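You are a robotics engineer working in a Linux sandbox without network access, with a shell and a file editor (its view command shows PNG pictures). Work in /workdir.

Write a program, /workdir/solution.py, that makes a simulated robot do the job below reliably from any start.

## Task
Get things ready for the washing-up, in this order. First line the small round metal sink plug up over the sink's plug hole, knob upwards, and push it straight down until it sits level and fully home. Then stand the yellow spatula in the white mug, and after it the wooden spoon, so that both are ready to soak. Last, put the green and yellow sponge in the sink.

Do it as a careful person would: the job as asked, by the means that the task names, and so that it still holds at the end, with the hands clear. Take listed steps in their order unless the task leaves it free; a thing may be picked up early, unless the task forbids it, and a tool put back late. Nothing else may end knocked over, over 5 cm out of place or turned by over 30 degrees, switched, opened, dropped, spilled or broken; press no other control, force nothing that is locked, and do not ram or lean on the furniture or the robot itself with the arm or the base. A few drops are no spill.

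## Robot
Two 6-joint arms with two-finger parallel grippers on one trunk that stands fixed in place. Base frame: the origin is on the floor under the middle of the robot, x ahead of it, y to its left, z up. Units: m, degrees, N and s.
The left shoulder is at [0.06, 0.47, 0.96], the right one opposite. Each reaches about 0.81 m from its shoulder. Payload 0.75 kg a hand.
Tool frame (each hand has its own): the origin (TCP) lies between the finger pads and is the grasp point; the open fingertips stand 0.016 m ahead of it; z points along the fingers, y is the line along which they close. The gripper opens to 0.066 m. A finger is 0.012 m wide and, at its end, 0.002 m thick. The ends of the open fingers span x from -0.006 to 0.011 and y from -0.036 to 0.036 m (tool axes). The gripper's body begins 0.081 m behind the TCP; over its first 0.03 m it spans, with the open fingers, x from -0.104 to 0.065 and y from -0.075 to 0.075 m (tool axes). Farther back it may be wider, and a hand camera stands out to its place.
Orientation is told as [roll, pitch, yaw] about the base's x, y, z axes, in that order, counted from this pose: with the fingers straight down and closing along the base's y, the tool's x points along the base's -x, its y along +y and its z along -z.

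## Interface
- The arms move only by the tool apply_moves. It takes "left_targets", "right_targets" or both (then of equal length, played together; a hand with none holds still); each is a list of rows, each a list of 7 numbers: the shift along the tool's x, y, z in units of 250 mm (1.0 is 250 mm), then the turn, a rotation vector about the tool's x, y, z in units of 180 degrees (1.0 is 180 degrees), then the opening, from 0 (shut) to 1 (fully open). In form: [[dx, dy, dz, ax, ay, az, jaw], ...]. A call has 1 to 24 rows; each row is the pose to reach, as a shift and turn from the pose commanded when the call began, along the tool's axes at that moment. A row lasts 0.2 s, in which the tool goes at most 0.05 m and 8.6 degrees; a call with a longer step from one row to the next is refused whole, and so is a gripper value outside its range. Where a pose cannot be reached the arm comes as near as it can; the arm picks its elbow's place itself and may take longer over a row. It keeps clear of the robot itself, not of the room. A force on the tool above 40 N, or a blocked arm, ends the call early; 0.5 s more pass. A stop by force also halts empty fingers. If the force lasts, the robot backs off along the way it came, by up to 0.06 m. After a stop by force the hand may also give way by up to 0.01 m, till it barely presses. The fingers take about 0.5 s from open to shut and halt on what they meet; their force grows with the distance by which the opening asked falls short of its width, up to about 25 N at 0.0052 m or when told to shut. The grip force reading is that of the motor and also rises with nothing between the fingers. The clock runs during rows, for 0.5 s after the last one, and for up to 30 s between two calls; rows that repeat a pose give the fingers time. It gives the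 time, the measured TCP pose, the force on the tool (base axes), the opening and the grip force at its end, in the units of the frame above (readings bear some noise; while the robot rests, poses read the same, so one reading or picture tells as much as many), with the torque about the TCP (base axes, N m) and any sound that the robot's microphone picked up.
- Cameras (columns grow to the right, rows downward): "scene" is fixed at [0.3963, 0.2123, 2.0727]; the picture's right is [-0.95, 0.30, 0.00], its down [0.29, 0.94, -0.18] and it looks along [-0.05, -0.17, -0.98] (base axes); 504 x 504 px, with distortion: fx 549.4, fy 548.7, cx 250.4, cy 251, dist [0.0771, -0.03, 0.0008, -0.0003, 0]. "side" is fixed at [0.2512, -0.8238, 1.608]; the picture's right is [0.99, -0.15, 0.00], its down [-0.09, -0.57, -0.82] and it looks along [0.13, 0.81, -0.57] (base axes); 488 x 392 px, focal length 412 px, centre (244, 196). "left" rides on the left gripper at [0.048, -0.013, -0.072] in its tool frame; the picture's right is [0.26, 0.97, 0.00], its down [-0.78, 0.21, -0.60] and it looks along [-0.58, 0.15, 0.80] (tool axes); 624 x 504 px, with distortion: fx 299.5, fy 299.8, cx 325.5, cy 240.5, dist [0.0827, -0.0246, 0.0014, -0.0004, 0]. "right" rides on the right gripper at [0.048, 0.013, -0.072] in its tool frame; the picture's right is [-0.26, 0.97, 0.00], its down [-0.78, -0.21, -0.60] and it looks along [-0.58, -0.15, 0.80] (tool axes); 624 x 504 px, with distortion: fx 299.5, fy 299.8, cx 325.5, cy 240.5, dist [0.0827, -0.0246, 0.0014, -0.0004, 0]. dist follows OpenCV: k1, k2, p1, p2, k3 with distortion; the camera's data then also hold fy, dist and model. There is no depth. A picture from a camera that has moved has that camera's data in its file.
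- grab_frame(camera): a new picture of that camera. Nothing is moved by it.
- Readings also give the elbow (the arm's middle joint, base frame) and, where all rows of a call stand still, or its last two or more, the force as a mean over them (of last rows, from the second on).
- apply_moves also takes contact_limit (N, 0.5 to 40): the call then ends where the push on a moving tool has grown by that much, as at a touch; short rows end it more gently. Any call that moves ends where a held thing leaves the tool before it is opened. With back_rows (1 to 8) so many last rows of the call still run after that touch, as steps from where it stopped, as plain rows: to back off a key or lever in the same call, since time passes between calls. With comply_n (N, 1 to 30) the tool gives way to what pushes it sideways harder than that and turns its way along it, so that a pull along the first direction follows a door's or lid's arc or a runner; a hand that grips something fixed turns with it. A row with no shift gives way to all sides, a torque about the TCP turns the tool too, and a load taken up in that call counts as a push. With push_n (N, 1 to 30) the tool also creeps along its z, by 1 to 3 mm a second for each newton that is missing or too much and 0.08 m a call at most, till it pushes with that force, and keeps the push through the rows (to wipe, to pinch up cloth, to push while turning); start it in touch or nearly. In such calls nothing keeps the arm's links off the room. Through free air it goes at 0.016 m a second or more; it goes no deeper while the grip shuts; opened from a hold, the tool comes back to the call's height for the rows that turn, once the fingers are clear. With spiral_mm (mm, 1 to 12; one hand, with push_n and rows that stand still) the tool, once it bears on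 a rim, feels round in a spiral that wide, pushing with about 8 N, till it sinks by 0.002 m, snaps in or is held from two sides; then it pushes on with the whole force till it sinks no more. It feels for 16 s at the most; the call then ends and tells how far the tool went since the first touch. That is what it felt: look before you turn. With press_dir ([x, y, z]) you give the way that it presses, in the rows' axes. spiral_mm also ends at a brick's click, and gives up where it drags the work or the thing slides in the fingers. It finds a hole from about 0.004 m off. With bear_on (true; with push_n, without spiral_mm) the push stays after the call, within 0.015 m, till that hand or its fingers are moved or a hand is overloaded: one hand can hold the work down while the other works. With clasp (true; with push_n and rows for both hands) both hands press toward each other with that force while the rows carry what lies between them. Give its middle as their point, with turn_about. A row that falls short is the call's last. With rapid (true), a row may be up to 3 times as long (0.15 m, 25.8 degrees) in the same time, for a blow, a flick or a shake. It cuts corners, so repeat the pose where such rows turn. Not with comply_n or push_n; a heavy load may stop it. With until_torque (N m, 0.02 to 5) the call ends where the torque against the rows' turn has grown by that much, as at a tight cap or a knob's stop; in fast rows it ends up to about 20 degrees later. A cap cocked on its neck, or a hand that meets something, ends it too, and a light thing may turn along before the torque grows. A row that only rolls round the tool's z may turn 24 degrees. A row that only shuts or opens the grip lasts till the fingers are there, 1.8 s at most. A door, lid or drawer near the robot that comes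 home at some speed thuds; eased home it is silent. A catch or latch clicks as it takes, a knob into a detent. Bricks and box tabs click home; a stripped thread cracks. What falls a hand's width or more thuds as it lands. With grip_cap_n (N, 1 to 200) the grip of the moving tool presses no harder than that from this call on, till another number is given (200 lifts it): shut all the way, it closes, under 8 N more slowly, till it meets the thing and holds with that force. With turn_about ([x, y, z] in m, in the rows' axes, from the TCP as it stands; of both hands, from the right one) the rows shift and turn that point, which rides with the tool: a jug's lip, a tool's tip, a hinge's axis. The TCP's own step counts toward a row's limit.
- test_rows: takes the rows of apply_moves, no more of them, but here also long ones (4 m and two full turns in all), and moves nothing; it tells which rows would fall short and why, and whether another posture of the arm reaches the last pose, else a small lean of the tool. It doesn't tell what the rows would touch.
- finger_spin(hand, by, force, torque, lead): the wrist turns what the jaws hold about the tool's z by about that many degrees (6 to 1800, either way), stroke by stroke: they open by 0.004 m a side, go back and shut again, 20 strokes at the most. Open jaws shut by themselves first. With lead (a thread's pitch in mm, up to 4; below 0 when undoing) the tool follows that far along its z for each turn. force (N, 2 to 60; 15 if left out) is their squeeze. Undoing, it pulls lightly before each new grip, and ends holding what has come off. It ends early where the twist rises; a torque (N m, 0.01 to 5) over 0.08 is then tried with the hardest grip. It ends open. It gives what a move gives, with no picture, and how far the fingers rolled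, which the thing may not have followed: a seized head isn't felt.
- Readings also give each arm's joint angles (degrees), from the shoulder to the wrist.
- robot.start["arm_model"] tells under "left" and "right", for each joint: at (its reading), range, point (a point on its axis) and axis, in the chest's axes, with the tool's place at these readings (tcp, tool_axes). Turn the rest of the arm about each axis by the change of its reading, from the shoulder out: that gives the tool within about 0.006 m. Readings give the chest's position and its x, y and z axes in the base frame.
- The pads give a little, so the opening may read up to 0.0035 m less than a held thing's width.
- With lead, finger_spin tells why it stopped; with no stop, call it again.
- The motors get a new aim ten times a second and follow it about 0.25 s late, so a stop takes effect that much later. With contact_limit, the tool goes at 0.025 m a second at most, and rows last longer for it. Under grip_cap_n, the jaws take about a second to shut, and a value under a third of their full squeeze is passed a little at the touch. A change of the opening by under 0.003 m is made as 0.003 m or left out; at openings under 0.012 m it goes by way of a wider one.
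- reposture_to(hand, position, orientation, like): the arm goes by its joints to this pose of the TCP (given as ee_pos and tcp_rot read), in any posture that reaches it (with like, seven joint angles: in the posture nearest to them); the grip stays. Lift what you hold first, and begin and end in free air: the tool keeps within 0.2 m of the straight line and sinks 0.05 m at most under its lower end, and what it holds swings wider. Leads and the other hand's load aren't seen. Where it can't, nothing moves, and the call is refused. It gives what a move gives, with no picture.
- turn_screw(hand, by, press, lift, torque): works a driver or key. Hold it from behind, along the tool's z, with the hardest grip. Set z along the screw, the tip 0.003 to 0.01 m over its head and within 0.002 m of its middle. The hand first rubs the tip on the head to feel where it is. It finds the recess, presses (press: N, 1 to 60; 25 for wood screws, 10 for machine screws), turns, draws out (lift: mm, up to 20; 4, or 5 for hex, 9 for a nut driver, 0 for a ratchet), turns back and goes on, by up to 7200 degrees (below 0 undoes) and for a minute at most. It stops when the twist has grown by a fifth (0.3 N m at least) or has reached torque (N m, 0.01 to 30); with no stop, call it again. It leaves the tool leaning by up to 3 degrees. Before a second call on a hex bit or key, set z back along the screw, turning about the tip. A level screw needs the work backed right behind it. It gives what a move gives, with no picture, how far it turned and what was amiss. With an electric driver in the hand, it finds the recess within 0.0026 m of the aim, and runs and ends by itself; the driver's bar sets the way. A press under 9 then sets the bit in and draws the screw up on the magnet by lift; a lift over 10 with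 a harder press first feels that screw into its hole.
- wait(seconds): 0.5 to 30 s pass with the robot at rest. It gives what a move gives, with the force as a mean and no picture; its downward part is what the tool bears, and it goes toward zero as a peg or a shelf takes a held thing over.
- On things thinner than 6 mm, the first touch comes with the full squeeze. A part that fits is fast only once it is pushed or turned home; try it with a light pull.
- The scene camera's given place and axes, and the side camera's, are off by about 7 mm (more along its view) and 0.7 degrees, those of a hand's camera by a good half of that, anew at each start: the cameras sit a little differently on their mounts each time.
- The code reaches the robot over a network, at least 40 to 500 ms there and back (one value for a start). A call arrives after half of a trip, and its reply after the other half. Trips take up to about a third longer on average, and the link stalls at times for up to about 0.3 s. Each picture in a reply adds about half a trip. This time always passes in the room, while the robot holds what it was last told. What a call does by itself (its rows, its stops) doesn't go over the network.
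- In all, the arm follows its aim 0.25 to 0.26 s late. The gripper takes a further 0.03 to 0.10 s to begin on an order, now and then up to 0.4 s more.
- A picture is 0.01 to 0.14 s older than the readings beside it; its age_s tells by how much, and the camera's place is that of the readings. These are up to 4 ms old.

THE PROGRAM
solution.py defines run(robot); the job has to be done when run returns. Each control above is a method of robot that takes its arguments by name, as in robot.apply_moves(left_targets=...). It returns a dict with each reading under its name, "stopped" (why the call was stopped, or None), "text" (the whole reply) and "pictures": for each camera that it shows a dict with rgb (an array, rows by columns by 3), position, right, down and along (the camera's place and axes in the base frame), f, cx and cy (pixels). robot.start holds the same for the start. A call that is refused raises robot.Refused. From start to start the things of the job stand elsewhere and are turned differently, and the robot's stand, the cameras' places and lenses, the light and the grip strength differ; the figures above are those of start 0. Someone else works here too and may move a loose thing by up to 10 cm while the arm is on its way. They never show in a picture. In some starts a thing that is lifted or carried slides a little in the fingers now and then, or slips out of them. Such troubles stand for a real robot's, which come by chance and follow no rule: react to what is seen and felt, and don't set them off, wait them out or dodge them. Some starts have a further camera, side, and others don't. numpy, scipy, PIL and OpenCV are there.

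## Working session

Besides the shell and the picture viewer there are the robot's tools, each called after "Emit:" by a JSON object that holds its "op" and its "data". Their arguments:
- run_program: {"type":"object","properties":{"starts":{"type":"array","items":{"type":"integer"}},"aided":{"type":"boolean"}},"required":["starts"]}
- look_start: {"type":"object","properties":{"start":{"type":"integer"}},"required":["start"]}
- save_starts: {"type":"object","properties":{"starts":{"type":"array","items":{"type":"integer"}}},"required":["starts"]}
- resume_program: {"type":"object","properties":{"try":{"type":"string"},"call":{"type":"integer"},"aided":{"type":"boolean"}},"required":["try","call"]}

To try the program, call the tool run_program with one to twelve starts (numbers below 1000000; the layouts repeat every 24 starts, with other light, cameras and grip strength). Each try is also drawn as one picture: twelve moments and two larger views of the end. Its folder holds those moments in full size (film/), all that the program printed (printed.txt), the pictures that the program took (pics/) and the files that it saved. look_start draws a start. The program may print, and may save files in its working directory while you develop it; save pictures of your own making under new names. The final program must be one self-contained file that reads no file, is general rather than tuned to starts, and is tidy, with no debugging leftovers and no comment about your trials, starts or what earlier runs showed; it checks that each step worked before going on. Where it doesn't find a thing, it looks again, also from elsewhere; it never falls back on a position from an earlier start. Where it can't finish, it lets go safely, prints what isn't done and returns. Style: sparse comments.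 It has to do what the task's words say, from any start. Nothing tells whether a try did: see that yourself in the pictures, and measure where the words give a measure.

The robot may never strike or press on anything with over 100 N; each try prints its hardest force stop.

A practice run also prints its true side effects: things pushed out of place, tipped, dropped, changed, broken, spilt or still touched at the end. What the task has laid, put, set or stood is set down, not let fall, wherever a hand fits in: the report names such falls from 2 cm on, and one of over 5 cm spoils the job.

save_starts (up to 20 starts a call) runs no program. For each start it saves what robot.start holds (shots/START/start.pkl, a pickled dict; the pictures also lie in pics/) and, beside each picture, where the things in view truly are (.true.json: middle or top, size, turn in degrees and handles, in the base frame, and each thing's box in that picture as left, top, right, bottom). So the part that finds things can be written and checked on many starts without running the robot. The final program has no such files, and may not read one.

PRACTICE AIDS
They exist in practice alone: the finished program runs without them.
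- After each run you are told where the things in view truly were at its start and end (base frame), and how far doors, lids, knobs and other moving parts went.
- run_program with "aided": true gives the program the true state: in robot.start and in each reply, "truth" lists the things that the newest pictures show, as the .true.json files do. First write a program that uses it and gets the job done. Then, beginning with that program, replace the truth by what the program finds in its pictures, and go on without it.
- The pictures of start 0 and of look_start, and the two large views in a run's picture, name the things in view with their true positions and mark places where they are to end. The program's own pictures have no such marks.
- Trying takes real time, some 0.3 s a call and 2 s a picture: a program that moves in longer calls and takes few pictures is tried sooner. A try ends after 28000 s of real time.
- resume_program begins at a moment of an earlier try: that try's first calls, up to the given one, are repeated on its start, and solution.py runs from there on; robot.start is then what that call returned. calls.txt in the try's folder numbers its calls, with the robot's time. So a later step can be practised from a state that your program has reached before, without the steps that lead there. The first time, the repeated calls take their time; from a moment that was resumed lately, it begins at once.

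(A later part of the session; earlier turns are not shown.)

```bash
cd /workdir && ls && cat mk.sh && wc -l src/*.py && cat src/a_core.py
```

```text
__pycache__
lay.pkl
lay.py
m1.py
mk.sh
mont.py
mounts.pkl
o1
o2
off.py
pics
runs
shots
sm.sh
solution.py
src
src_bak1
src_bak2
src_bak3
start0
sub.py
summ.py
t1.py
t10.py
t11.py
t12.py
t13.py
t14.py
t15.py
t16.py
t17.py
t18.py
t19.py
t2.py
t3.py
t4.py
t5.py
t6.py
t7.py
t8.py
t9.py
u1.py
u2.py
u3.py
u4.py
v
vw.py
vw2.py
w1.py
w2.py
w3.py
x1.py
x10.py
x11.py
x12.py
x13.py
x14.py
x15.py
x16.py
x17.py
x2.py
x3.py
x4.py
x5.py
x6.py
x7.py
x8.py
x9.py
#!/bin/bash
cat src/a_core.py src/b_see.py src/c_room.py src/d_job.py src/e_steps.py "$@" > solution.py; python3 -m py_compile solution.py
   567 src/a_core.py
   311 src/b_see.py
    37 src/base0.py
    60 src/bk.py
    59 src/c_room.py
   224 src/d_job.py
    72 src/dev.py
   437 src/e_steps.py
    19 src/exp1.py
    15 src/exp10.py
    26 src/exp11.py
    24 src/exp12.py
    44 src/exp13.py
    34 src/exp2.py
    26 src/exp3.py
    29 src/exp4.py
    41 src/exp5.py
    17 src/exp6.py
    13 src/exp7.py
    32 src/exp8.py
    19 src/exp9.py
    23 src/kin0.py
    68 src/vis0.py
  2197 total
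"""Plug the sink, stand the spatula and the spoon in the mug, put the sponge in the sink.

All places are kept in the frame of the scene camera's picture of the worktop. The hand cameras
are tied to it by the grain of the stone, and to the fingers by their outline.
"""
from itertools import product

import cv2
import numpy as np
from scipy.linalg import block_diag
from scipy.optimize import least_squares
from scipy.spatial.transform import Rotation

TOP = 0.910
FLOOR = 0.740
BOTTOM, RIM = TOP + 0.008, TOP + 0.095
UP = np.array([0.0, 0.0, 1.0])
rad = np.radians
norm = np.linalg.norm


class Trouble(Exception):
    pass


# ---------------------------------------------------------------- geometry

def turn(v):
    return cv2.Rodrigues(np.asarray(v, float))[0]


def turn_of(R):
    return Rotation.from_matrix(R).as_rotvec()


def rz(a):
    c, s = np.cos(a), np.sin(a)
    return np.array([[c, -s, 0], [s, c, 0], [0, 0, 1]])


def ry(a):
    c, s = np.cos(a), np.sin(a)
    return np.array([[c, 0, s], [0, 1, 0], [-s, 0, c]])


def aim(yaw, tilt=0.0):
    """Tool axes with the fingers tilted from straight down toward the heading yaw."""
    return rz(yaw) @ ry(np.pi - tilt)


def heading(a):
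    return np.array([np.cos(a), np.sin(a), 0.0])


def bearing(v):
    return np.arctan2(v[1], v[0])


def wrap(a):
    return (a + np.pi) % (2 * np.pi) - np.pi


def unit(v):
    return v / (norm(v, axis=-1, keepdims=True) + 1e-12)


def cross(a, b):
    return a[..., [1, 2, 0]] * b[..., [2, 0, 1]] - a[..., [2, 0, 1]] * b[..., [1, 2, 0]]


def at(p, z):
    return np.array([p[0], p[1], z])


def sample(img, uv):
    uv = np.asarray(uv, np.float32)
    flat = uv.reshape(-1, 2)
    rows = np.pad(flat, ((0, -len(flat) % 512), (0, 0))).reshape(-1, 512, 2)
    out = cv2.remap(img, rows, None, cv2.INTER_LINEAR, borderMode=cv2.BORDER_REPLICATE)
    return out.reshape((-1,) + img.shape[2:])[:len(flat)].reshape(uv.shape[:-1] + img.shape[2:])


def blur(img, sigma):
    return cv2.GaussianBlur(img.astype(np.float32), (0, 0), sigma)


# ---------------------------------------------------------------- cameras

class View:
    def __init__(self, pic):
        self.rgb = np.ascontiguousarray(pic["rgb"][..., :3])
        self.h, self.w = self.rgb.shape[:2]
        self.p = np.array(pic["position"], float)
        u, _, v = np.linalg.svd(np.array([pic["right"], pic["down"], pic["along"]], float).T)
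        self.R = u @ v
        self.K = np.array([[pic["f"], 0, pic["cx"]], [0, pic.get("fy", pic["f"]), pic["cy"]], [0, 0, 1.0]])
        self.dist = np.array(pic.get("dist", np.zeros(5)), float)
        self.free = np.ones((self.h, self.w), np.float32)
        self.grey = blur(self.rgb.mean(2), 0.7)

    def project(self, P):
        Q = (np.asarray(P, float) - self.p) @ self.R
        z = np.maximum(Q[..., 2], 1e-4)
        x, y = Q[..., 0] / z, Q[..., 1] / z
        r2 = x * x + y * y
        shrink = np.sqrt(np.minimum(1, 2.6 / (r2 + 1e-12)))
        x, y, r2 = x * shrink, y * shrink, np.minimum(r2, 2.6)
        k1, k2, p1, p2, k3 = self.dist
        g = 1 + r2 * (k1 + r2 * (k2 + r2 * k3))
        u = self.K[0, 0] * (x * g + 2 * p1 * x * y + p2 * (r2 + 2 * x * x)) + self.K[0, 2]
        v = self.K[1, 1] * (y * g + p1 * (r2 + 2 * y * y) + 2 * p2 * x * y) + self.K[1, 2]
        return np.stack([u, v], -1)

    def rays(self, uv):
        uv = np.asarray(uv, float).reshape(-1, 1, 2)
        n = cv2.undistortPointsIter(uv, self.K, self.dist, None, None, (3, 20, 1e-6)).reshape(-1, 2)
        return np.c_[n, np.ones(len(n))] @ self.R.T

    def sees(self, uv, margin=1):
        inside = ((uv[..., 0] >= margin) & (uv[..., 0] <= self.w - 1 - margin)
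                  & (uv[..., 1] >= margin) & (uv[..., 1] <= self.h - 1 - margin))
        return inside & (sample(self.free, uv) > 0.9)

    def hide(self, P):
        cv2.fillConvexPoly(self.free, cv2.convexHull(np.round(self.project(P)).astype(np.int32)), 0)

    def plan(self, grid, z, img=None):
        """The picture as seen from above on the level z, and where it is valid."""
        uv = self.project(grid.points(z)).astype(np.float32)
        size = uv.shape[1::-1]
        fine = cv2.resize(uv, (size[0] * 3, size[1] * 3))
        out = cv2.remap(self.rgb if img is None else img, fine, None, cv2.INTER_LINEAR,
                        borderMode=cv2.BORDER_REPLICATE)
        return cv2.resize(out, size, interpolation=cv2.INTER_AREA), self.sees(uv)


class Grid:
    def __init__(self, low, high, step):
        self.low, self.step = np.array(low[:2], float), step
        self.shape = tuple(int(n) for n in np.ceil((np.array(high[:2]) - self.low) / step))

    def points(self, z):
        i, j = np.indices(self.shape)
        return np.stack([self.low[0] + i * self.step, self.low[1] + j * self.step, np.full(self.shape, z)], -1)

    def place(self, ij):
        return self.low + np.asarray(ij) * self.step


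def edge_points(img, uv, normal, reach, least, sign=1):
    """The strongest step of img along each normal; sign 0 takes steps of either sense."""
    s = np.arange(-reach - 1.5, reach + 1.6, 0.5)
    across, along = uv[:, None] + normal[:, None] * s[None, :, None], normal[:, None, ::-1] * [1, -1]
    line = sum(sample(img, across + t * along) for t in (-2, 0, 2)) / 3
    d = line[:, 2:] - line[:, :-2]
    sign = np.reshape(sign, (-1, 1))
    d = np.where(sign == 0, np.abs(d), d * sign)
    s = s[1:-1]
    k = (d * (1 - 0.3 * (s / (reach + 1)) ** 2))[:, 2:-2].argmax(1) + 2
    i = np.arange(len(k))
    w = np.maximum(np.stack([d[i, k + j] for j in range(-2, 3)], 1), 0) ** 2
    off = s[k] + (w * np.arange(-2, 3) * 0.5).sum(1) / (w.sum(1) + 1e-9)
    return uv + normal * off[:, None], d[i, k] > least


def normals(view, P, T):
    uv = view.project(P)
    t = unit(view.project(P + 1e-4 * T) - uv)
    return uv, np.stack([-t[..., 1], t[..., 0]], -1)


def grain(img):
    g = np.log(img.astype(np.float32) + 12)
    return blur(g, 0.7) - blur(g, 3.5)


def speckle(plan):
    """How grainy a plan view is, in the direction in which it is least so."""
    g = np.log(plan.astype(np.float32).mean(2) + 12)
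    return np.sqrt(np.maximum(cv2.cornerMinEigenVal(g, 5, ksize=3), 0))


def grain_matches(view, scene, grid, reach):
    """Pairs of worktop points: where the hand camera puts a patch, and where the scene camera does."""
    ref = grain(scene.plan(grid, TOP)[0])
    img, ok = view.plan(grid, TOP)
    h = 7
    ok &= norm(grid.points(TOP) - view.p, axis=-1) < 3.2 * (view.p[2] - TOP)
    ok = cv2.erode(ok.astype(np.uint8), np.ones((2 * h + 1, 2 * h + 1), np.uint8)) > 0
    ok &= cv2.blur((speckle(img) > 0.06).astype(np.float32), (2 * h + 3, 2 * h + 3)) > 0.93
    img = grain(img)
    m = h + reach
    ok[:m], ok[-m - 1:], ok[:, :m], ok[:, -m - 1:] = False, False, False, False
    stride = int(np.clip(np.sqrt(ok.sum() / 260), 4, 12))
    pairs = []
    for i, j in np.argwhere(ok[::stride, ::stride]) * stride:
        c = cv2.matchTemplate(ref[i - m:i + m + 1, j - m:j + m + 1], img[i - h:i + h + 1, j - h:j + h + 1],
                              cv2.TM_CCOEFF_NORMED)
        _, best, _, (b, a) = cv2.minMaxLoc(c)
        if best < 0.5 or min(a, b) < 1 or max(a, b) >= 2 * reach:
            continue
        da = 0.5 * (c[a - 1, b] - c[a + 1, b]) / min(c[a - 1, b] + c[a + 1, b] - 2 * best, -1e-6)
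        db = 0.5 * (c[a, b - 1] - c[a, b + 1]) / min(c[a, b - 1] + c[a, b + 1] - 2 * best, -1e-6)
        pairs.append([grid.place((i, j)), grid.place((i + a + da - reach, j + b + db - reach))])
    return np.array(pairs).reshape(-1, 2, 2), stride


def register(view, scene, tcp, cov):
    """Shift and turn (about tcp) that put the view in the scene's frame, and what is known of it."""
    p0, R0 = view.p, view.R
    middle = p0 + 0.1 * R0[:, 2]
    grid = Grid(middle - 0.27, middle + 0.27, 0.002)
    prior = np.linalg.cholesky(np.linalg.inv(cov)).T
    x = np.zeros(6)
    wide = 26 if np.sqrt(cov.diagonal()[:2].max()) > 0.006 else 10
    for reach, tol in ((wide, 3.5), (5, 2.0), (3, 1.3)):
        pairs, stride = grain_matches(view, scene, grid, reach)
        keep = None
        if len(pairs) >= 14:
            keep = cv2.estimateAffine2D(pairs[:, 0] * 1000, pairs[:, 1] * 1000, ransacReprojThreshold=tol)[1]
        if keep is None or keep.sum() < max(14, 0.12 * len(pairs)):
            view.p, view.R = p0, R0
            return None
        pairs = pairs[keep.ravel() > 0]
        rays = (np.c_[pairs[:, 0], np.full(len(pairs), TOP)] - view.p) @ view.R @ R0.T
        sigma = 0.0004 * max(1.0, 12 / stride)

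        def misfit(x):
            E = turn(x[3:])
            p, d = tcp + x[:3] + E @ (p0 - tcp), rays @ E.T
            e = (p + d * ((TOP - p[2]) / d[:, 2:]))[:, :2] - pairs[:, 1]
            return np.r_[e.ravel() / sigma, prior @ x]

        fit = least_squares(misfit, x, loss="soft_l1", x_scale=0.001)
        x = fit.x
        view.p, view.R = tcp + x[:3] + turn(x[3:]) @ (p0 - tcp), turn(x[3:]) @ R0
    if norm(prior @ x) > 9 or np.median(np.abs(fit.fun[:-6])) * sigma > 0.0006:
        view.p, view.R = p0, R0
        return None
    J = fit.jac[:-6]
    info = J.T @ J + np.diag([1 / 0.05 ** 2] * 3 + [1 / 0.2 ** 2] * 3)
    return x + np.linalg.solve(info, prior.T @ prior @ x), np.linalg.inv(info)


# Outline of an open finger in the tool's axes: back edge, end, front edge.
FINGER = np.array([[[0.0155, 0.0508, -0.020], [0.0083, 0.0350, 0.016]],
                   [[0.0083, 0.0331, 0.016], [-0.0015, 0.0330, 0.016]],
                   [[-0.0015, 0.0330, 0.016], [-0.0255, 0.0397, -0.050]]])


def fit_mount(view):
    """Corrects a view that is given in the tool's axes by the outline of the open fingers."""
    P, T = [], []
    for side in (1, -1):
        for (a, b), t in zip(FINGER * [1, side, 1], (np.linspace(0.1, 0.9, 14), np.linspace(0.3, 0.8, 5),
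                                                     np.linspace(0.1, 0.9, 14))):
            P += list(a + (b - a) * t[:, None])
            T += [unit(b - a) * side] * len(t)
    P, T = np.array(P), np.array(T)
    p0, R0 = view.p, view.R
    n = normals(view, P, T)[1]
    dark = blur(view.grey < 50, 3)
    span = np.arange(-13.5, 13.6, 1.5) / 1000
    shifts = np.stack(np.meshgrid(span, span, span), -1).reshape(-1, 3)
    uv = view.project(P - shifts[:, None])
    x = np.r_[shifts[(sample(dark, uv - 5 * n) - sample(dark, uv + 5 * n)).mean(1).argmax()], 0, 0, 0]

    def outline(x):
        view.p, view.R = p0 + x[:3], turn(x[3:]) @ R0
        return normals(view, P, T)

    for reach in (12, 6, 3):
        uv, n = outline(x)
        e, ok = edge_points(view.grey, uv, n, reach, 5)
        ok &= view.sees(uv, reach) & (sample(view.grey, e - 4 * n) < 65)

        def misfit(x):
            uv, n = outline(x)
            return np.r_[((e - uv) * n).sum(1)[ok] / 0.3, x[:3] / 0.004, x[3:] / 0.005]

        fit = least_squares(misfit, x, loss="cauchy", f_scale=reach / 2, x_scale=0.001)
        x = fit.x
    outline(x)
    return (np.abs(fit.fun[:-6]) < 2.5).sum() >= 0.65 * len(P)


def finger_mask(view, width):
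    """1 where the fingers don't hide the room; the view is given in the tool's axes."""
    free = np.ones((view.h, view.w), np.float32)
    shape = np.array([[0.0083, 0.033, 0.016], [0.0083, 0.035, 0.016], [-0.0015, 0.033, 0.016],
                      [0.0155, 0.051, -0.020], [0.024, 0.068, -0.045], [0.022, 0.036, -0.05],
                      [-0.0255, 0.0397, -0.05], [-0.036, 0.042, -0.08], [-0.03, 0.07, -0.08]])
    shape[:, 1] += (width - 0.066) / 2
    for side in (1, -1):
        S = shape * [1, side, 1]
        for a in S:
            for b in S:
                t = np.linspace(0, 1, 6)[:, None]
                uv = view.project(np.r_[a + (b - a) * t, [S.mean(0)]])
                cv2.fillConvexPoly(free, cv2.convexHull(np.round(uv).astype(np.int32)), 0)
    return cv2.erode(free, np.ones((7, 7), np.uint8))


# ---------------------------------------------------------------- arms

OPEN = 0.066
UPPER, FORE, HAND, BEND = 0.3059, 0.300, 0.200, rad(11.3)
LOW = rad([-170, -100, 35, -168, 12, -171])
HIGH = rad([170, 67, 165, 168, 121, 171])
GIVE = np.array([0, 0.083, 0.038, 0.05, 0.074, 0])
SMOOTH = np.array([0.001] * 3 + [0.005] * 3) ** 2


def softness(q):
    """How far each joint's aim stands from the joint under its weight, and by friction to either side."""
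    a, b, c = np.sin([q[1] + BEND, q[1] + q[2], q[1] + q[2] + q[4]])
    return (rad([0, -0.83 * a - 0.89 * b - 0.27 * c, -0.06 * a - 0.25 * b - 0.07 * c, 0, 0, 0]),
            rad([0.17, 0.67 + 0.5 * abs(a), 0.42, 0.23, 0.12, 0.15]))


class Arm:
    """One arm. Joint angles are those read, mirrored on the left; poses are true ones."""

    def __init__(self, robot, hand, shared):
        self.robot, self.hand, self.shared = robot, hand, shared
        self.side = 1 if hand == "left" else -1
        self.sign = np.array([-1, 1, 1, -1, 1, -1.0]) if hand == "left" else np.ones(6)
        self.shoulder = np.array(robot.start["arm_model"][hand]["point"][1]) + robot.start["chest position"]
        self.lead = np.zeros(6)
        self.jaw = 1.0
        self.thing = self.held = self.taken = None
        self.tone = None
        self.mount = None
        self.mounted = False
        self.fixes = []

    def read(self, name):
        return self.shared["reading"][f"{self.hand}_{name}"]

    def holds(self):
        if self.read("width") < 0.002 or self.jaw > 0:
            self.thing = None
        return self.thing is not None

    def load(self, q):
        if self.thing is None:
            return np.zeros((0, 4))
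        p, R = self.pose(q)
        return self.thing.balls(p + R @ self.held[0], R @ self.held[1])

    @property
    def q(self):
        q = rad(np.delete(self.read("joint angles"), 2)) * self.sign
        p, _, axes, points = self.chain(q)
        J = cross(axes, p - points).T
        return q + J.T @ np.linalg.solve(J @ J.T + 0.01 * np.eye(3), self.read("ee_pos") - p)

    def chain(self, q):
        A = rz(q[0])
        elbow = self.shoulder + A @ ry(q[1] + BEND)[:, 2] * UPPER
        B = A @ ry(q[1] + q[2])
        wrist = elbow + B[:, 2] * FORE
        C = B @ rz(q[3])
        R = C @ ry(q[4]) @ rz(q[5])
        axes = np.array([UP, A[:, 1], A[:, 1], B[:, 2], C[:, 1], R[:, 2]])
        return wrist + R[:, 2] * HAND, R, axes, np.array([self.shoulder, self.shoulder, elbow, wrist, wrist, wrist])

    def inverse(self, p, R):
        w = p - HAND * R[:, 2] - self.shoulder
        e = np.arccos(np.clip((w @ w - UPPER ** 2 - FORE ** 2) / (2 * UPPER * FORE), -1, 1))
        a = np.arctan2(norm(w[:2]), w[2]) - np.arctan2(FORE * np.sin(e), UPPER + FORE * np.cos(e))
        M = (rz(bearing(w)) @ ry(a + e)).T @ R
        return np.array([bearing(w), a - BEND, e + BEND, np.arctan2(M[1, 2], M[0, 2]),
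                         np.arccos(np.clip(M[2, 2], -1, 1)), np.arctan2(M[2, 1], -M[2, 0])])

    # The error of the read pose: offsets of the joints and of the scene's frame, and a smooth rest.
    def causes(self, q):
        p, _, axes, points = self.chain(q)
        A = np.zeros((6, 14))
        A[:3, :6], A[3:, :6] = cross(axes, p - points).T, axes.T
        A[:3, 6:9] = np.eye(3)
        x, y, z = p - [0.4, 0, TOP]
        A[:, 9] = -y, x, 0, 0, 0, 1
        A[:3, 10] = x, y, z
        A[:2, 11], A[:2, 12] = (x, -y), (y, x)
        A[:, 13] = A[:, 1] * norm((p - self.shoulder)[:2])
        return A * np.r_[rad([1.1, 0.7, 0.7, 2.5, 2.2, 2.2]), 0.014, 0.014, 0.003, 0.012, 0.01, 0.003, 0.003, 0.01]

    @staticmethod
    def nearness(qa, qb):
        return np.exp(-0.5 * np.sum(((qa - qb) / [0.7, 0.7, 0.7, 0.7, 0.7, 1.5]) ** 2, axis=-1))

    def kinship(self, qa, qb):
        return self.causes(qa) @ self.causes(qb).T + self.nearness(qa, qb) * np.diag(SMOOTH)

    def learn(self, q, error, cov):
        self.fixes = self.fixes[-24:] + [(q, error, cov + np.diag([0.0005 ** 2] * 3 + [0.002 ** 2] * 3))]
        self.postures = np.array([fix[0] for fix in self.fixes])
        A = np.vstack([self.causes(q) for q in self.postures])
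        near = self.nearness(self.postures[:, None], self.postures)
        self.gain = np.linalg.inv(A @ A.T + np.kron(near, np.diag(SMOOTH)) + block_diag(*[f[2] for f in self.fixes]))
        weights = self.gain @ np.concatenate([fix[1] for fix in self.fixes])
        self.offsets, self.rests = A.T @ weights, weights.reshape(-1, 6) * SMOOTH

    def error(self, q):
        if not self.fixes:
            return np.zeros(6)
        return self.causes(q) @ self.offsets + self.nearness(self.postures, q) @ self.rests

    def doubt(self, q):
        cov = self.kinship(q, q) + np.diag([0.001 ** 2] * 3 + [0.004 ** 2] * 3)
        if self.fixes:
            k = np.hstack([self.kinship(q, other) for other in self.postures])
            cov -= k @ self.gain @ k.T
        return cov

    def pose(self, q=None):
        q = self.q if q is None else q
        p, R = self.chain(q)[:2]
        e = self.error(q)
        return p + e[:3], turn(e[3:]) @ R

    def solve(self, p, R):
        q = self.inverse(p, R)
        for _ in range(2):
            e = self.error(q)
            q = self.inverse(p - e[:3], turn(-e[3:]) @ R)
        return q

    @staticmethod
    def spare(q):
        return min((q - LOW).min(), (HIGH - q).min())

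    def call(self, name, **args):
        reply = getattr(self.robot, name)(**args)
        if "left_ee_pos" in reply:
            self.shared["reading"] = reply
        return reply

    def send(self, aimed, aims):
        p0, R0 = self.chain(aimed)[:2]
        rows = [[*map(float, R0.T @ (p - p0) / 0.25), *map(float, turn_of(R0.T @ R) / np.pi), self.jaw]
                for p, R in (self.chain(q)[:2] for q in aims)]
        return self.call("apply_moves", **{self.hand + "_targets": rows})["stopped"]

    def follow(self, path, pace=1.0, share=1.0):
        """Runs through joint angles, leading each joint by its friction; gives the reason of a stop."""
        path = np.array([self.q] + list(path))
        leads, mark, way = [self.lead], path[0].copy(), np.zeros(6)
        for q in path[1:]:
            moved = np.abs(q - mark) > rad(0.05)
            way = np.where(moved, np.sign(q - mark), way)
            stick = softness(q)[1]
            leads.append(np.where(way == 0, leads[-1], way * np.clip(way * self.lead, share * stick, stick)))
            mark = np.where(moved, q, mark)
        aims = path + np.array(leads) + [softness(q)[0] for q in path]
        aimed = aims[0]
        poses = [self.chain(q)[:2] for q in aims]
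        cost = np.cumsum([0] + [max(norm(b[0] - a[0]) / 0.04, norm(turn_of(a[1].T @ b[1])) / rad(7),
                                    np.abs(qb - qa).max() / rad(10), 1e-6)
                                for a, b, qa, qb in zip(poses, poses[1:], aims, aims[1:])]) / pace
        ease = np.array([0.0, 0.1, 0.4, 1.0])
        marks = np.r_[np.linspace(0, max(cost[-1] - 1, 0), int(np.ceil(max(cost[-1] - 1, 0))) + 1)[1:],
                      cost[-1] - min(cost[-1], 1) * ease[2::-1]]
        aims = np.stack([np.interp(marks, cost, column) for column in aims.T], 1)
        for part in np.array_split(aims, int(np.ceil(len(aims) / 24))):
            stop = self.send(aimed, part)
            if stop:
                self.lead = np.zeros(6)
                return stop
            aimed = part[-1]
        q = self.q
        sag, stick = softness(q)
        slid = (q - path[0]) * way > rad(0.08)
        self.lead = np.where(slid, way * stick, np.clip(aimed - q - sag, -stick, stick))
        return None

    def line(self, p, R, start=None):
        p0, R0 = start or self.pose()
        w = turn_of(R @ R0.T)
        n = int(max(1, norm(p - p0) / 0.015, norm(w) / rad(5)))
        return [self.solve(p0 + (p - p0) * t, turn(w * t) @ R0) for t in np.arange(1, n + 1) / n]

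    def arc(self, q, start=None):
        q0 = self.q if start is None else start
        n = int(max(1, np.abs(q - q0).max() / rad(4)))
        return [q0 + (q - q0) * t for t in np.arange(1, n + 1) / n]

    def settle(self, p, R, tol):
        for _ in range(5):
            p1, R1 = self.pose()
            twisted = norm(turn_of(R1 @ R.T)) > rad(1.5)
            if norm(p1 - p) < tol and not twisted:
                break
            stop = self.follow([self.solve(p, R if twisted else R1)], share=0.6)
            if stop:
                return stop
        return None

    def go(self, p, R, pace=1.0, tol=None):
        for _ in range(3):
            stop = self.follow(self.line(p, R), pace) or (tol and self.settle(p, R, tol))
            if not (stop and "left the tool" in stop and self.holds()):
                break
        return stop

    def shift(self, step, pace=1.0, tol=None):
        p, R = self.pose()
        return self.go(p + step, R, pace, tol)

    def lower(self, p, R, beyond):
        """Comes down to a pose, or onto what lies in the way just above it."""
        for _ in range(3):
            stop = self.go(p - beyond * UP, R, 0.4)
            if stop or self.pose()[0][2] < p[2] + 0.002:
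                break
        return stop

    def press(self):
        """Pushes straight down with some 20 N, each joint by its lever, and eases off."""
        q = self.q
        p, _, axes, points = self.chain(q)
        sag, stick = softness(q)
        aimed = q + sag + self.lead
        down = stick * [0, 1, 0, 0, 0, 0]
        firm = q + sag + down - GIVE * cross(axes, p - points)[:, 2]
        self.lead = np.zeros(6)
        if not self.send(aimed, [aimed + (firm - aimed) * min(1, t) for t in np.linspace(0.1, 1.5, 11)]):
            self.lead = -0.9 * down
            easy = self.q + sag + self.lead
            self.send(firm, [firm + (easy - firm) * t for t in (0.15, 0.4, 0.65, 0.85, 1)])

    def grip(self, width):
        self.jaw = float(np.clip(width / OPEN, 0, 1))
        for _ in range(4):
            before = self.read("width")
            self.call("apply_moves", **{self.hand + "_targets": [[0] * 6 + [self.jaw]] * 2})
            if min(abs(self.read("width") - before), abs(self.read("width") - width)) < 0.002:
                break
        self.holds()
        return self.read("width")

    def look(self, fix=True):
        """A picture of the hand's camera, placed in the scene's frame."""
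        self.call("wait", seconds=0.5)
        view = View(self.robot.grab_frame(camera=self.hand)["pictures"][self.hand])
        q = self.q
        if not self.mounted:
            p, R = self.chain(q)[:2]
            view.p, view.R = R.T @ (view.p - p), R.T @ view.R
            self.mount = view.p, view.R
            if self.read("width") > 0.0645 and fit_mount(view):
                self.mount, self.mounted = (view.p, view.R), True
        view.p, view.R = self.mount
        view.free = finger_mask(view, self.read("width"))
        p, R = self.pose(q)
        view.p, view.R, view.fixed = p + R @ self.mount[0], R @ self.mount[1], False
        if fix and self.mounted:
            found = register(view, self.shared["scene"], p, self.doubt(q))
            if found:
                x, cov = found
                p0, R0 = self.chain(q)[:2]
                self.learn(q, np.r_[p + x[:3] - p0, turn_of(turn(x[3:]) @ R @ R0.T)], cov)
                view.fixed = True
        view.tool_R = view.R @ self.mount[1].T
        view.tool_p = view.p - view.tool_R @ self.mount[0]
        return view
```

```bash
cd /workdir && cat src/b_see.py
```

```text
# ---------------------------------------------------------------- finding things

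def ramp(x, low, high):
    return np.clip((x - low) / (high - low), 0, 1)


def stone_tone(view, grid):
    """The usual log colour of the worktop, against which other colours are judged."""
    plan, ok = view.plan(grid, TOP)
    ok &= cv2.erode((speckle(plan) > 0.06).astype(np.uint8), np.ones((7, 7), np.uint8)) > 0
    return np.median(np.log(blur(plan, 1.5) + 8)[ok], axis=0) if ok.sum() > 200 else None


def hues(view):
    g = np.log(blur(view.rgb, 0.6) + 8) - view.tone.astype(np.float32)
    return g[..., 0] - g[..., 1], g[..., 2] - g[..., 1], g[..., 1]


def yellow(view, shade=0.0):
    red, blue, light = hues(view)
    deep = ramp(-blue, 0.2, 0.6) * ramp(-red, -0.25, -0.08) * ramp(red, -0.55, -0.35) * ramp(light + shade, -0.3, 0.1)
    glaring = ramp(-blue, 0.06, 0.2) * ramp(-red, 0.03, 0.09) * ramp(red, -0.3, -0.2) * ramp(light, 0.55, 0.75)
    return np.maximum(deep, glaring)


def wooden(view, shade=0.4):
    red, blue, light = hues(view)
    return (ramp(red, 0.0, 0.09) * ramp(red - blue, 0.12, 0.32) * ramp(blue, -0.9, -0.65)
            * ramp(light + shade, -0.4, 0.1))


def green(view):
    red, blue, light = hues(view)
    return ramp(-red, 0.25, 0.5) * ramp(-blue, -0.35, -0.15) * ramp(blue, -1.0, -0.7) * ramp(light, -1.2, -0.8)


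def foam(view):
    return ramp(yellow(view, 0.4), 0.1, 0.5)


def fit_outline(shots, outline, x0, sigma, reaches, least):
    """Moves a model until its outline lies on the edges of the shots, pairs of a view and an image.

    outline(x, view) gives points, tangents and the sense of the step. Also gives the share of the
    visible outline that fits, and the share of the outline that is visible.
    """
    x0, sigma = np.array(x0, float), np.array(sigma, float)
    x, fits, seen = x0, 0.0, 0.0
    for reach in reaches:
        edges, visible = [], []
        for view, img in shots:
            P, T, sense = outline(x, view)
            uv, n = normals(view, P, T)
            pixels = max(2.0, reach * view.K[0, 0] / norm(P.mean(0) - view.p))
            e, ok = edge_points(img, uv, n, pixels, least, sense)
            visible.append(view.sees(uv, 3) & view.sees(e, 3))
            edges.append((view, e, n, ok & visible[-1]))

        def misfit(x):
            off = [((e - view.project(outline(x, view)[0])) * n).sum(1)[ok] for view, e, n, ok in edges]
            return np.concatenate(off)

        def weighted(x):
            off, soft = misfit(x), max(0.7, pixels / 4)
            return np.r_[np.sign(off) * soft * np.sqrt(np.log1p((off / soft) ** 2)), (x - x0) / sigma]

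        visible = np.concatenate(visible)
        if sum(edge[3].sum() for edge in edges) < 8:
            return x0, 0.0, visible.mean()
        x = least_squares(weighted, x, x_scale=sigma, max_nfev=20).x
        fits, seen = (np.abs(misfit(x)) < max(1.0, pixels / 2.5)).sum() / visible.sum(), visible.mean()
    return x, fits, seen


def circles(middle, rings, R=np.eye(3), count=72):
    """The outline of rings, each a radius, a height and the sense of its step."""
    a = np.linspace(0, 2 * np.pi, count, endpoint=False)
    out, along = np.c_[np.cos(a), np.sin(a), 0 * a] @ R.T, np.c_[-np.sin(a), np.cos(a), 0 * a] @ R.T
    return (np.vstack([middle + r * out + z * R[:, 2] for r, z, _ in rings]), np.tile(along, (len(rings), 1)),
            np.repeat([ring[2] for ring in rings], count))


class Round:
    """A round thing, known by the bands in which the brightness rises (1), falls (-1) or just steps (0)."""

    step, length = 0.002, 0.1

    def __init__(self, name, height, bands, rings, least):
        self.name, self.height, self.bands, self.rings, self.least = name, height, bands, rings, least

    def scores(self, view, grid, z):
        plan, ok = view.plan(grid, z + self.height)
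        a, b = np.gradient(blur(np.log(plan.astype(np.float32).mean(2) + 12), 0.0012 / grid.step))
        size = np.hypot(a, b) + 13 * grid.step
        a, b = a / size * ok, b / size * ok
        h = int(0.05 / grid.step)
        i, j = np.mgrid[-h:h + 1, -h:h + 1]
        r, t = np.hypot(i, j) * grid.step, np.arctan2(j, i)
        signed, plain = np.zeros(r.shape), np.zeros(r.shape)
        for inner, outer, sense, weight in self.bands:
            w = ramp(r, inner - grid.step, inner) * ramp(-r, -outer - grid.step, -outer)
            signed += w / w.sum() * weight * sense
            plain += w / w.sum() * weight * (sense == 0)
        parts = ((a, signed * np.cos(t)), (b, signed * np.sin(t)),
                 (a * a - b * b, plain * np.cos(2 * t)), (2 * a * b, plain * np.sin(2 * t)))
        return sum(cv2.filter2D(f, -1, k.astype(np.float32), borderType=cv2.BORDER_CONSTANT) for f, k in parts)

    def search(self, view, grid, z, allowed=True, angle=0.0):
        """Score and foot of the best match; the heading is only passed on."""
        score = np.where(allowed, self.scores(view, grid, z), -1)
        ij = np.unravel_index(score.argmax(), score.shape)
        return float(score[ij]), at(grid.place(ij), z), angle

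    def refine(self, view, p, angle, slack):
        p, fits, seen = fit_outline([(view, np.log(view.grey + 12))], lambda x, _: circles(x, self.rings), p,
                                    [0.01, 0.01, slack], (0.004, 0.002, 0.001), 0.025)
        return p, angle, fits, seen


class Plug(Round):
    # Rings: radius, height, and the weights of an edge along the ring and of roughness on it.
    PROFILE = [(0.0334, 0.0047, 0.43, 0), (0.0268, 0.008, 0.23, 0), (0.022, 0.009, 0, -0.17),
               (0.018, 0.0098, 0, -0.17), (0.014, 0.0105, 0, -0.17), (0.0098, 0.021, 0.33, 0), (0.005, 0.026, 0, 0.15)]

    def balls(self, foot, R):
        return np.array([[*(foot + R @ (0.026 * heading(a) + 0.008 * UP)), 0.008] for a in rad(np.arange(0, 360, 45))])

    def match(self, view, p, span):
        """Score and foot of the best place near p: edges on rim, crease and knob, and a smooth dome."""
        down, right = np.gradient(np.log(view.grey + 12))
        step = 0.0007 if span < 0.02 else 0.0012
        shifts = Grid((-span, -span), (span, span), step).points(0).reshape(-1, 3)
        knob, score = p + 0.021 * UP, 0
        for radius, z, edge, rough in self.PROFILE:
            P, T, _ = circles(p, [(radius, z, 0)], count=48)
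            clear = (z > 0.02) | (norm(cross(P - knob, unit(knob - view.p)), axis=1) > 0.0125)
            n = normals(view, P[clear], T[clear])[1]
            uv = view.project(P[clear] + shifts[:, None])
            a, b, seen = sample(right, uv), sample(down, uv), view.sees(uv)
            across, along, power = a * n[:, 0] + b * n[:, 1], a * n[:, 1] - b * n[:, 0], a * a + b * b
            value = edge * (across ** 2 - along ** 2) / (power + 0.02 ** 2) + rough * power / (power + 0.04 ** 2)
            score += (value * seen).sum(1) / np.maximum(seen.sum(1), 24 if edge else 12)
        return float(score.max()), p + shifts[score.argmax()]

    def search(self, view, grid, z, allowed=True, angle=0.0):
        score, found = np.where(allowed, self.scores(view, grid, z), -1).astype(np.float32), []
        for _ in range(4):
            i, j = np.unravel_index(score.argmax(), score.shape)
            fine, p = self.match(view, at(grid.place((i, j)), z), 0.008)
            found.append(((float(score[i, j]) + fine) / 2, p, angle))
            cv2.circle(score, (int(j), int(i)), int(0.015 / grid.step), -1, -1)
        return max(found, key=lambda f: f[0])


class Long:
    """A flat lying thing, known by its colour and by its half width along its length, head first."""

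    step = 0.003

    def __init__(self, name, height, thick, colour, table, least):
        self.name, self.height, self.thick, self.colour, self.least = name, height, thick, colour, least
        self.s, self.half = np.array(table, float).T / 1000
        self.length = self.s[-1]

    def width(self, s):
        return np.interp(s, self.s, self.half)

    def template(self, angle, step):
        h = int((self.length / 2 + 0.025) / step)
        i, j = np.mgrid[-h:h + 1, -h:h + 1] * step
        s = self.length / 2 - (i * np.cos(angle) + j * np.sin(angle))
        out = np.maximum(np.abs(j * np.cos(angle) - i * np.sin(angle)) - self.width(s),
                         np.maximum(-s, s - self.length))
        weight = np.minimum(1, 0.012 / self.width(s))
        inside, around = ramp(-out, 0, step) * weight, ramp(out, step, 2 * step) * ramp(-out, -0.014, -0.011)
        return (inside / inside.sum()).astype(np.float32), (around / around.sum()).astype(np.float32)

    def search(self, view, grid, z, allowed=True, angle=None):
        """Score, middle of the foot and heading of the head of the best match, near the angle if given."""
        plan, ok = view.plan(grid, z + self.height, self.colour(view))
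        within, without = (plan - 0.4) * ok, (plan - 0.6) * ok

        def best(angles):
            found = []
            for a in angles:
                inside, around = self.template(a, grid.step)
                score = np.where(allowed, cv2.filter2D(within, -1, inside, borderType=cv2.BORDER_CONSTANT)
                                 - 0.67 * cv2.filter2D(without, -1, around, borderType=cv2.BORDER_CONSTANT), -1)
                ij = np.unravel_index(score.argmax(), score.shape)
                found.append((float(score[ij]), at(grid.place(ij), z), float(wrap(a))))
            return max(found, key=lambda f: f[0])

        if angle is not None:
            return best(angle + rad(np.arange(-6, 6.1, 1)))
        angle = best(rad(np.arange(0, 360, 5)))[2]
        return best([angle + rad(a + b) for a in (0, 180) for b in np.arange(-3, 3.1, 1)])

    def axis(self, middle, R, s):
        return middle + np.multiply.outer(self.length / 2 - s, R[:, 0])

    def side(self, middle, R, view, s):
        """From the axis to the edge as the view sees it; R's x points to the head, its z is across the flat."""
        _, y, z = unit(cross(view.p - middle, R[:, 0])) @ R
        a, b = self.width(s), np.full(len(s), self.thick)
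        return np.c_[0 * a, a * a * y, b * b * z] @ R.T / np.hypot(a * y, b * z)[:, None]

    def outline(self, middle, R, view):
        s, ends = np.linspace(0.003, self.length - 0.003, int(self.length / 0.004)), np.array([0, self.length])
        axis = self.axis(middle, R, s)
        side, ahead, behind, cap = (self.side(middle, R, view, t) for t in (s, s + 0.001, s - 0.001, ends))
        slope = (ahead - behind) / 0.002
        caps = self.axis(middle, R, ends)[:, None] + cap[:, None] * np.linspace(-0.8, 0.8, 11)[:, None]
        T = np.r_[slope - R[:, 0], slope + R[:, 0], np.repeat(cap * [[1], [-1]], 11, 0)]
        return np.r_[axis + side, axis - side, caps[0], caps[1]], unit(T), -1

    def refine(self, view, p, angle, slack):
        x, fits, seen = fit_outline([(view, self.colour(view))],
                                    lambda x, v: self.outline(x[:3] + self.height * UP, rz(x[3]), v),
                                    np.r_[p, angle], [0.01, 0.01, slack, 0.1], (0.005, 0.003, 0.002), 0.08)
        return x[:3], x[3], fits, seen

    def balls(self, middle, R):
        s = np.linspace(0.6 * self.half.max(), self.length - max(0.008, 0.6 * self.half[-1]), int(self.length / 0.02))
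        return np.c_[self.axis(middle, R, s), self.width(s)]

    def in_air(self, view, middle, R, pivot):
        """Middle, axes and score of the thing where it may have slid and swung about the pivot."""
        img = self.colour(view, 0.8)

        def moved(x):
            E = turn(R @ x[3:])
            return pivot + E @ (middle + R @ x[:3] - pivot), E @ R

        soft, s = blur(img, 1.0), np.arange(0.002, self.length, 0.004)
        beyond = np.r_[-np.arange(0.004, 0.03, 0.002), self.length + np.arange(0.004, 0.03, 0.002)]
        weight = np.r_[np.ones(2 * len(s)), -np.ones(2 * len(s) + len(beyond))] / (2 * len(s))
        slides, depths = np.meshgrid(np.arange(-0.044, 0.045, 0.004), np.arange(-0.006, 0.007, 0.002))
        shifts = np.c_[slides.ravel(), 0 * slides.ravel(), depths.ravel()]
        found = []
        for swing in rad(np.arange(-45, 45.1, 1.0)):
            p, E = moved(np.r_[0, 0, 0, 0, swing, 0])
            axis, side = self.axis(p, E, s), self.side(p, E, view, s)
            out = side + 0.005 * unit(side)
            P = np.r_[axis + 0.6 * side, axis - 0.6 * side, axis + out, axis - out, self.axis(p, E, beyond)]
            uv = view.project(P + (shifts @ E.T)[:, None])
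            score = (sample(soft, uv) * view.sees(uv)) @ weight - 0.6 * norm(shifts, axis=1)
            found.append((float(score.max()), np.r_[shifts[score.argmax()], 0, swing, 0]))
        score, x = max(found, key=lambda f: f[0])
        x = fit_outline([(view, img)], lambda x, v: self.outline(*moved(x), v), x,
                        [0.005, 0.0002, 0.001, 0.03, 0.05, 0.002], (0.004, 0.002), 0.08)[0]
        return (*moved(x * [1, 0, 1, 0, 1, 0]), score)

    def in_mug(self, views, mug):
        """Middle, axes and score of the best match among the ways it can stand in the mug."""
        disc = Grid((-0.032, -0.032), (0.033, 0.033), 0.004).points(0).reshape(-1, 3)
        disc = disc[norm(disc, axis=1) < 0.033]
        tips = np.repeat(at(mug, BOTTOM) + disc, len(disc), 0)
        ups = unit(np.tile(at(mug, RIM) + disc, (len(disc), 1)) - tips)
        P = tips[:, None] + ups[:, None] * np.linspace(0.11, self.length - 0.03, 10)[:, None]
        total, count = 0, 0
        for view in views:
            uv = view.project(P)
            seen, img = view.sees(uv), self.colour(view, 0.8)
            total += (sample(np.minimum(1, 1.3 * blur(img, 1.0)), uv) * seen).sum(1)
            count += seen.sum(1)
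        score = total / np.maximum(count, 8 * len(views))
        k = score.argmax()
        z = unit(cross(cross(UP, ups[k] + [1e-6, 0, 0]), ups[k]))
        return tips[k] + ups[k] * self.length / 2, np.c_[-ups[k], cross(ups[k], z), z], float(score[k])


class Sponge(Long):
    """Lies with its green or its yellow face up, or stands on its side."""

    def __init__(self):
        flat, on_side = [(0, 30.5), (91, 30.5)], [(0, 16.5), (91, 16.5)]
        super().__init__("sponge", 0.032, 0.0005, green, flat, 0.6)
        self.looks = [Long(self.name, height, self.thick, colour, table, self.least) for height, colour, table in (
            (0.032, green, flat), (0.032, foam, flat),
            (0.058, lambda view: np.minimum(1, green(view) + foam(view)), on_side))]

    def search(self, *args):
        return max((look.search(*args) for look in self.looks), key=lambda found: found[0])

    def refine(self, *args):
        return max((look.refine(*args) for look in self.looks), key=lambda found: found[2])


def handle_side(view, p):
    """The heading of the handle of the mug that stands at p."""
    angles = rad(np.arange(0, 360, 6))
    along = np.array([heading(a) for a in angles])[:, None]
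    line = p + 0.075 * UP + along * np.linspace(0.052, 0.07, 6)[:, None]
    middle, a, b = (np.log(sample(view.grey, view.project(line + t * cross(UP, along))) + 12)
                    for t in (0, 0.015, -0.015))
    return angles[(middle.min(1) - (a + b).mean(1) / 2 + 0.5 * middle.mean(1)).argmax()]


HOLE = Round("plug hole", 0.0, [(0.019, 0.021, -1, 0.33), (0.028, 0.030, 1, 0.33), (0.044, 0.047, 1, 0.33)],
             [(0.0449, 0.0, 1)], 0.35)
PLUG = Plug("plug", 0.005, [(0.008, 0.013, 1, 0.25), (0.026, 0.034, -1, 0.45), (0.026, 0.035, 0, 0.6)],
            [(0.0334, 0.0047, 0)], 0.35)
MUG = Round("mug", 0.095, [(0.033, 0.035, 1, 0.4), (0.040, 0.042, -1, 0.4), (0.033, 0.042, 0, 0.3)],
            [(0.0353, 0.095, 1), (0.040, 0.095, -1)], 0.38)
SPATULA = Long("spatula", 0.0035, 0.0025, yellow, [(0, 16), (6, 22), (63, 22), (68, 16), (69, 8), (174, 6),
                                                   (179, 11), (189, 15), (199, 11), (204, 3)], 0.5)
SPOON = Long("spoon", 0.007, 0.0055, wooden, [(0, 3), (4, 10), (12, 17), (26, 22.5), (43, 24.5), (60, 22.5),
                                              (74, 17), (82, 10), (88, 6), (299, 6)], 0.55)
SPONGE = Sponge()
```

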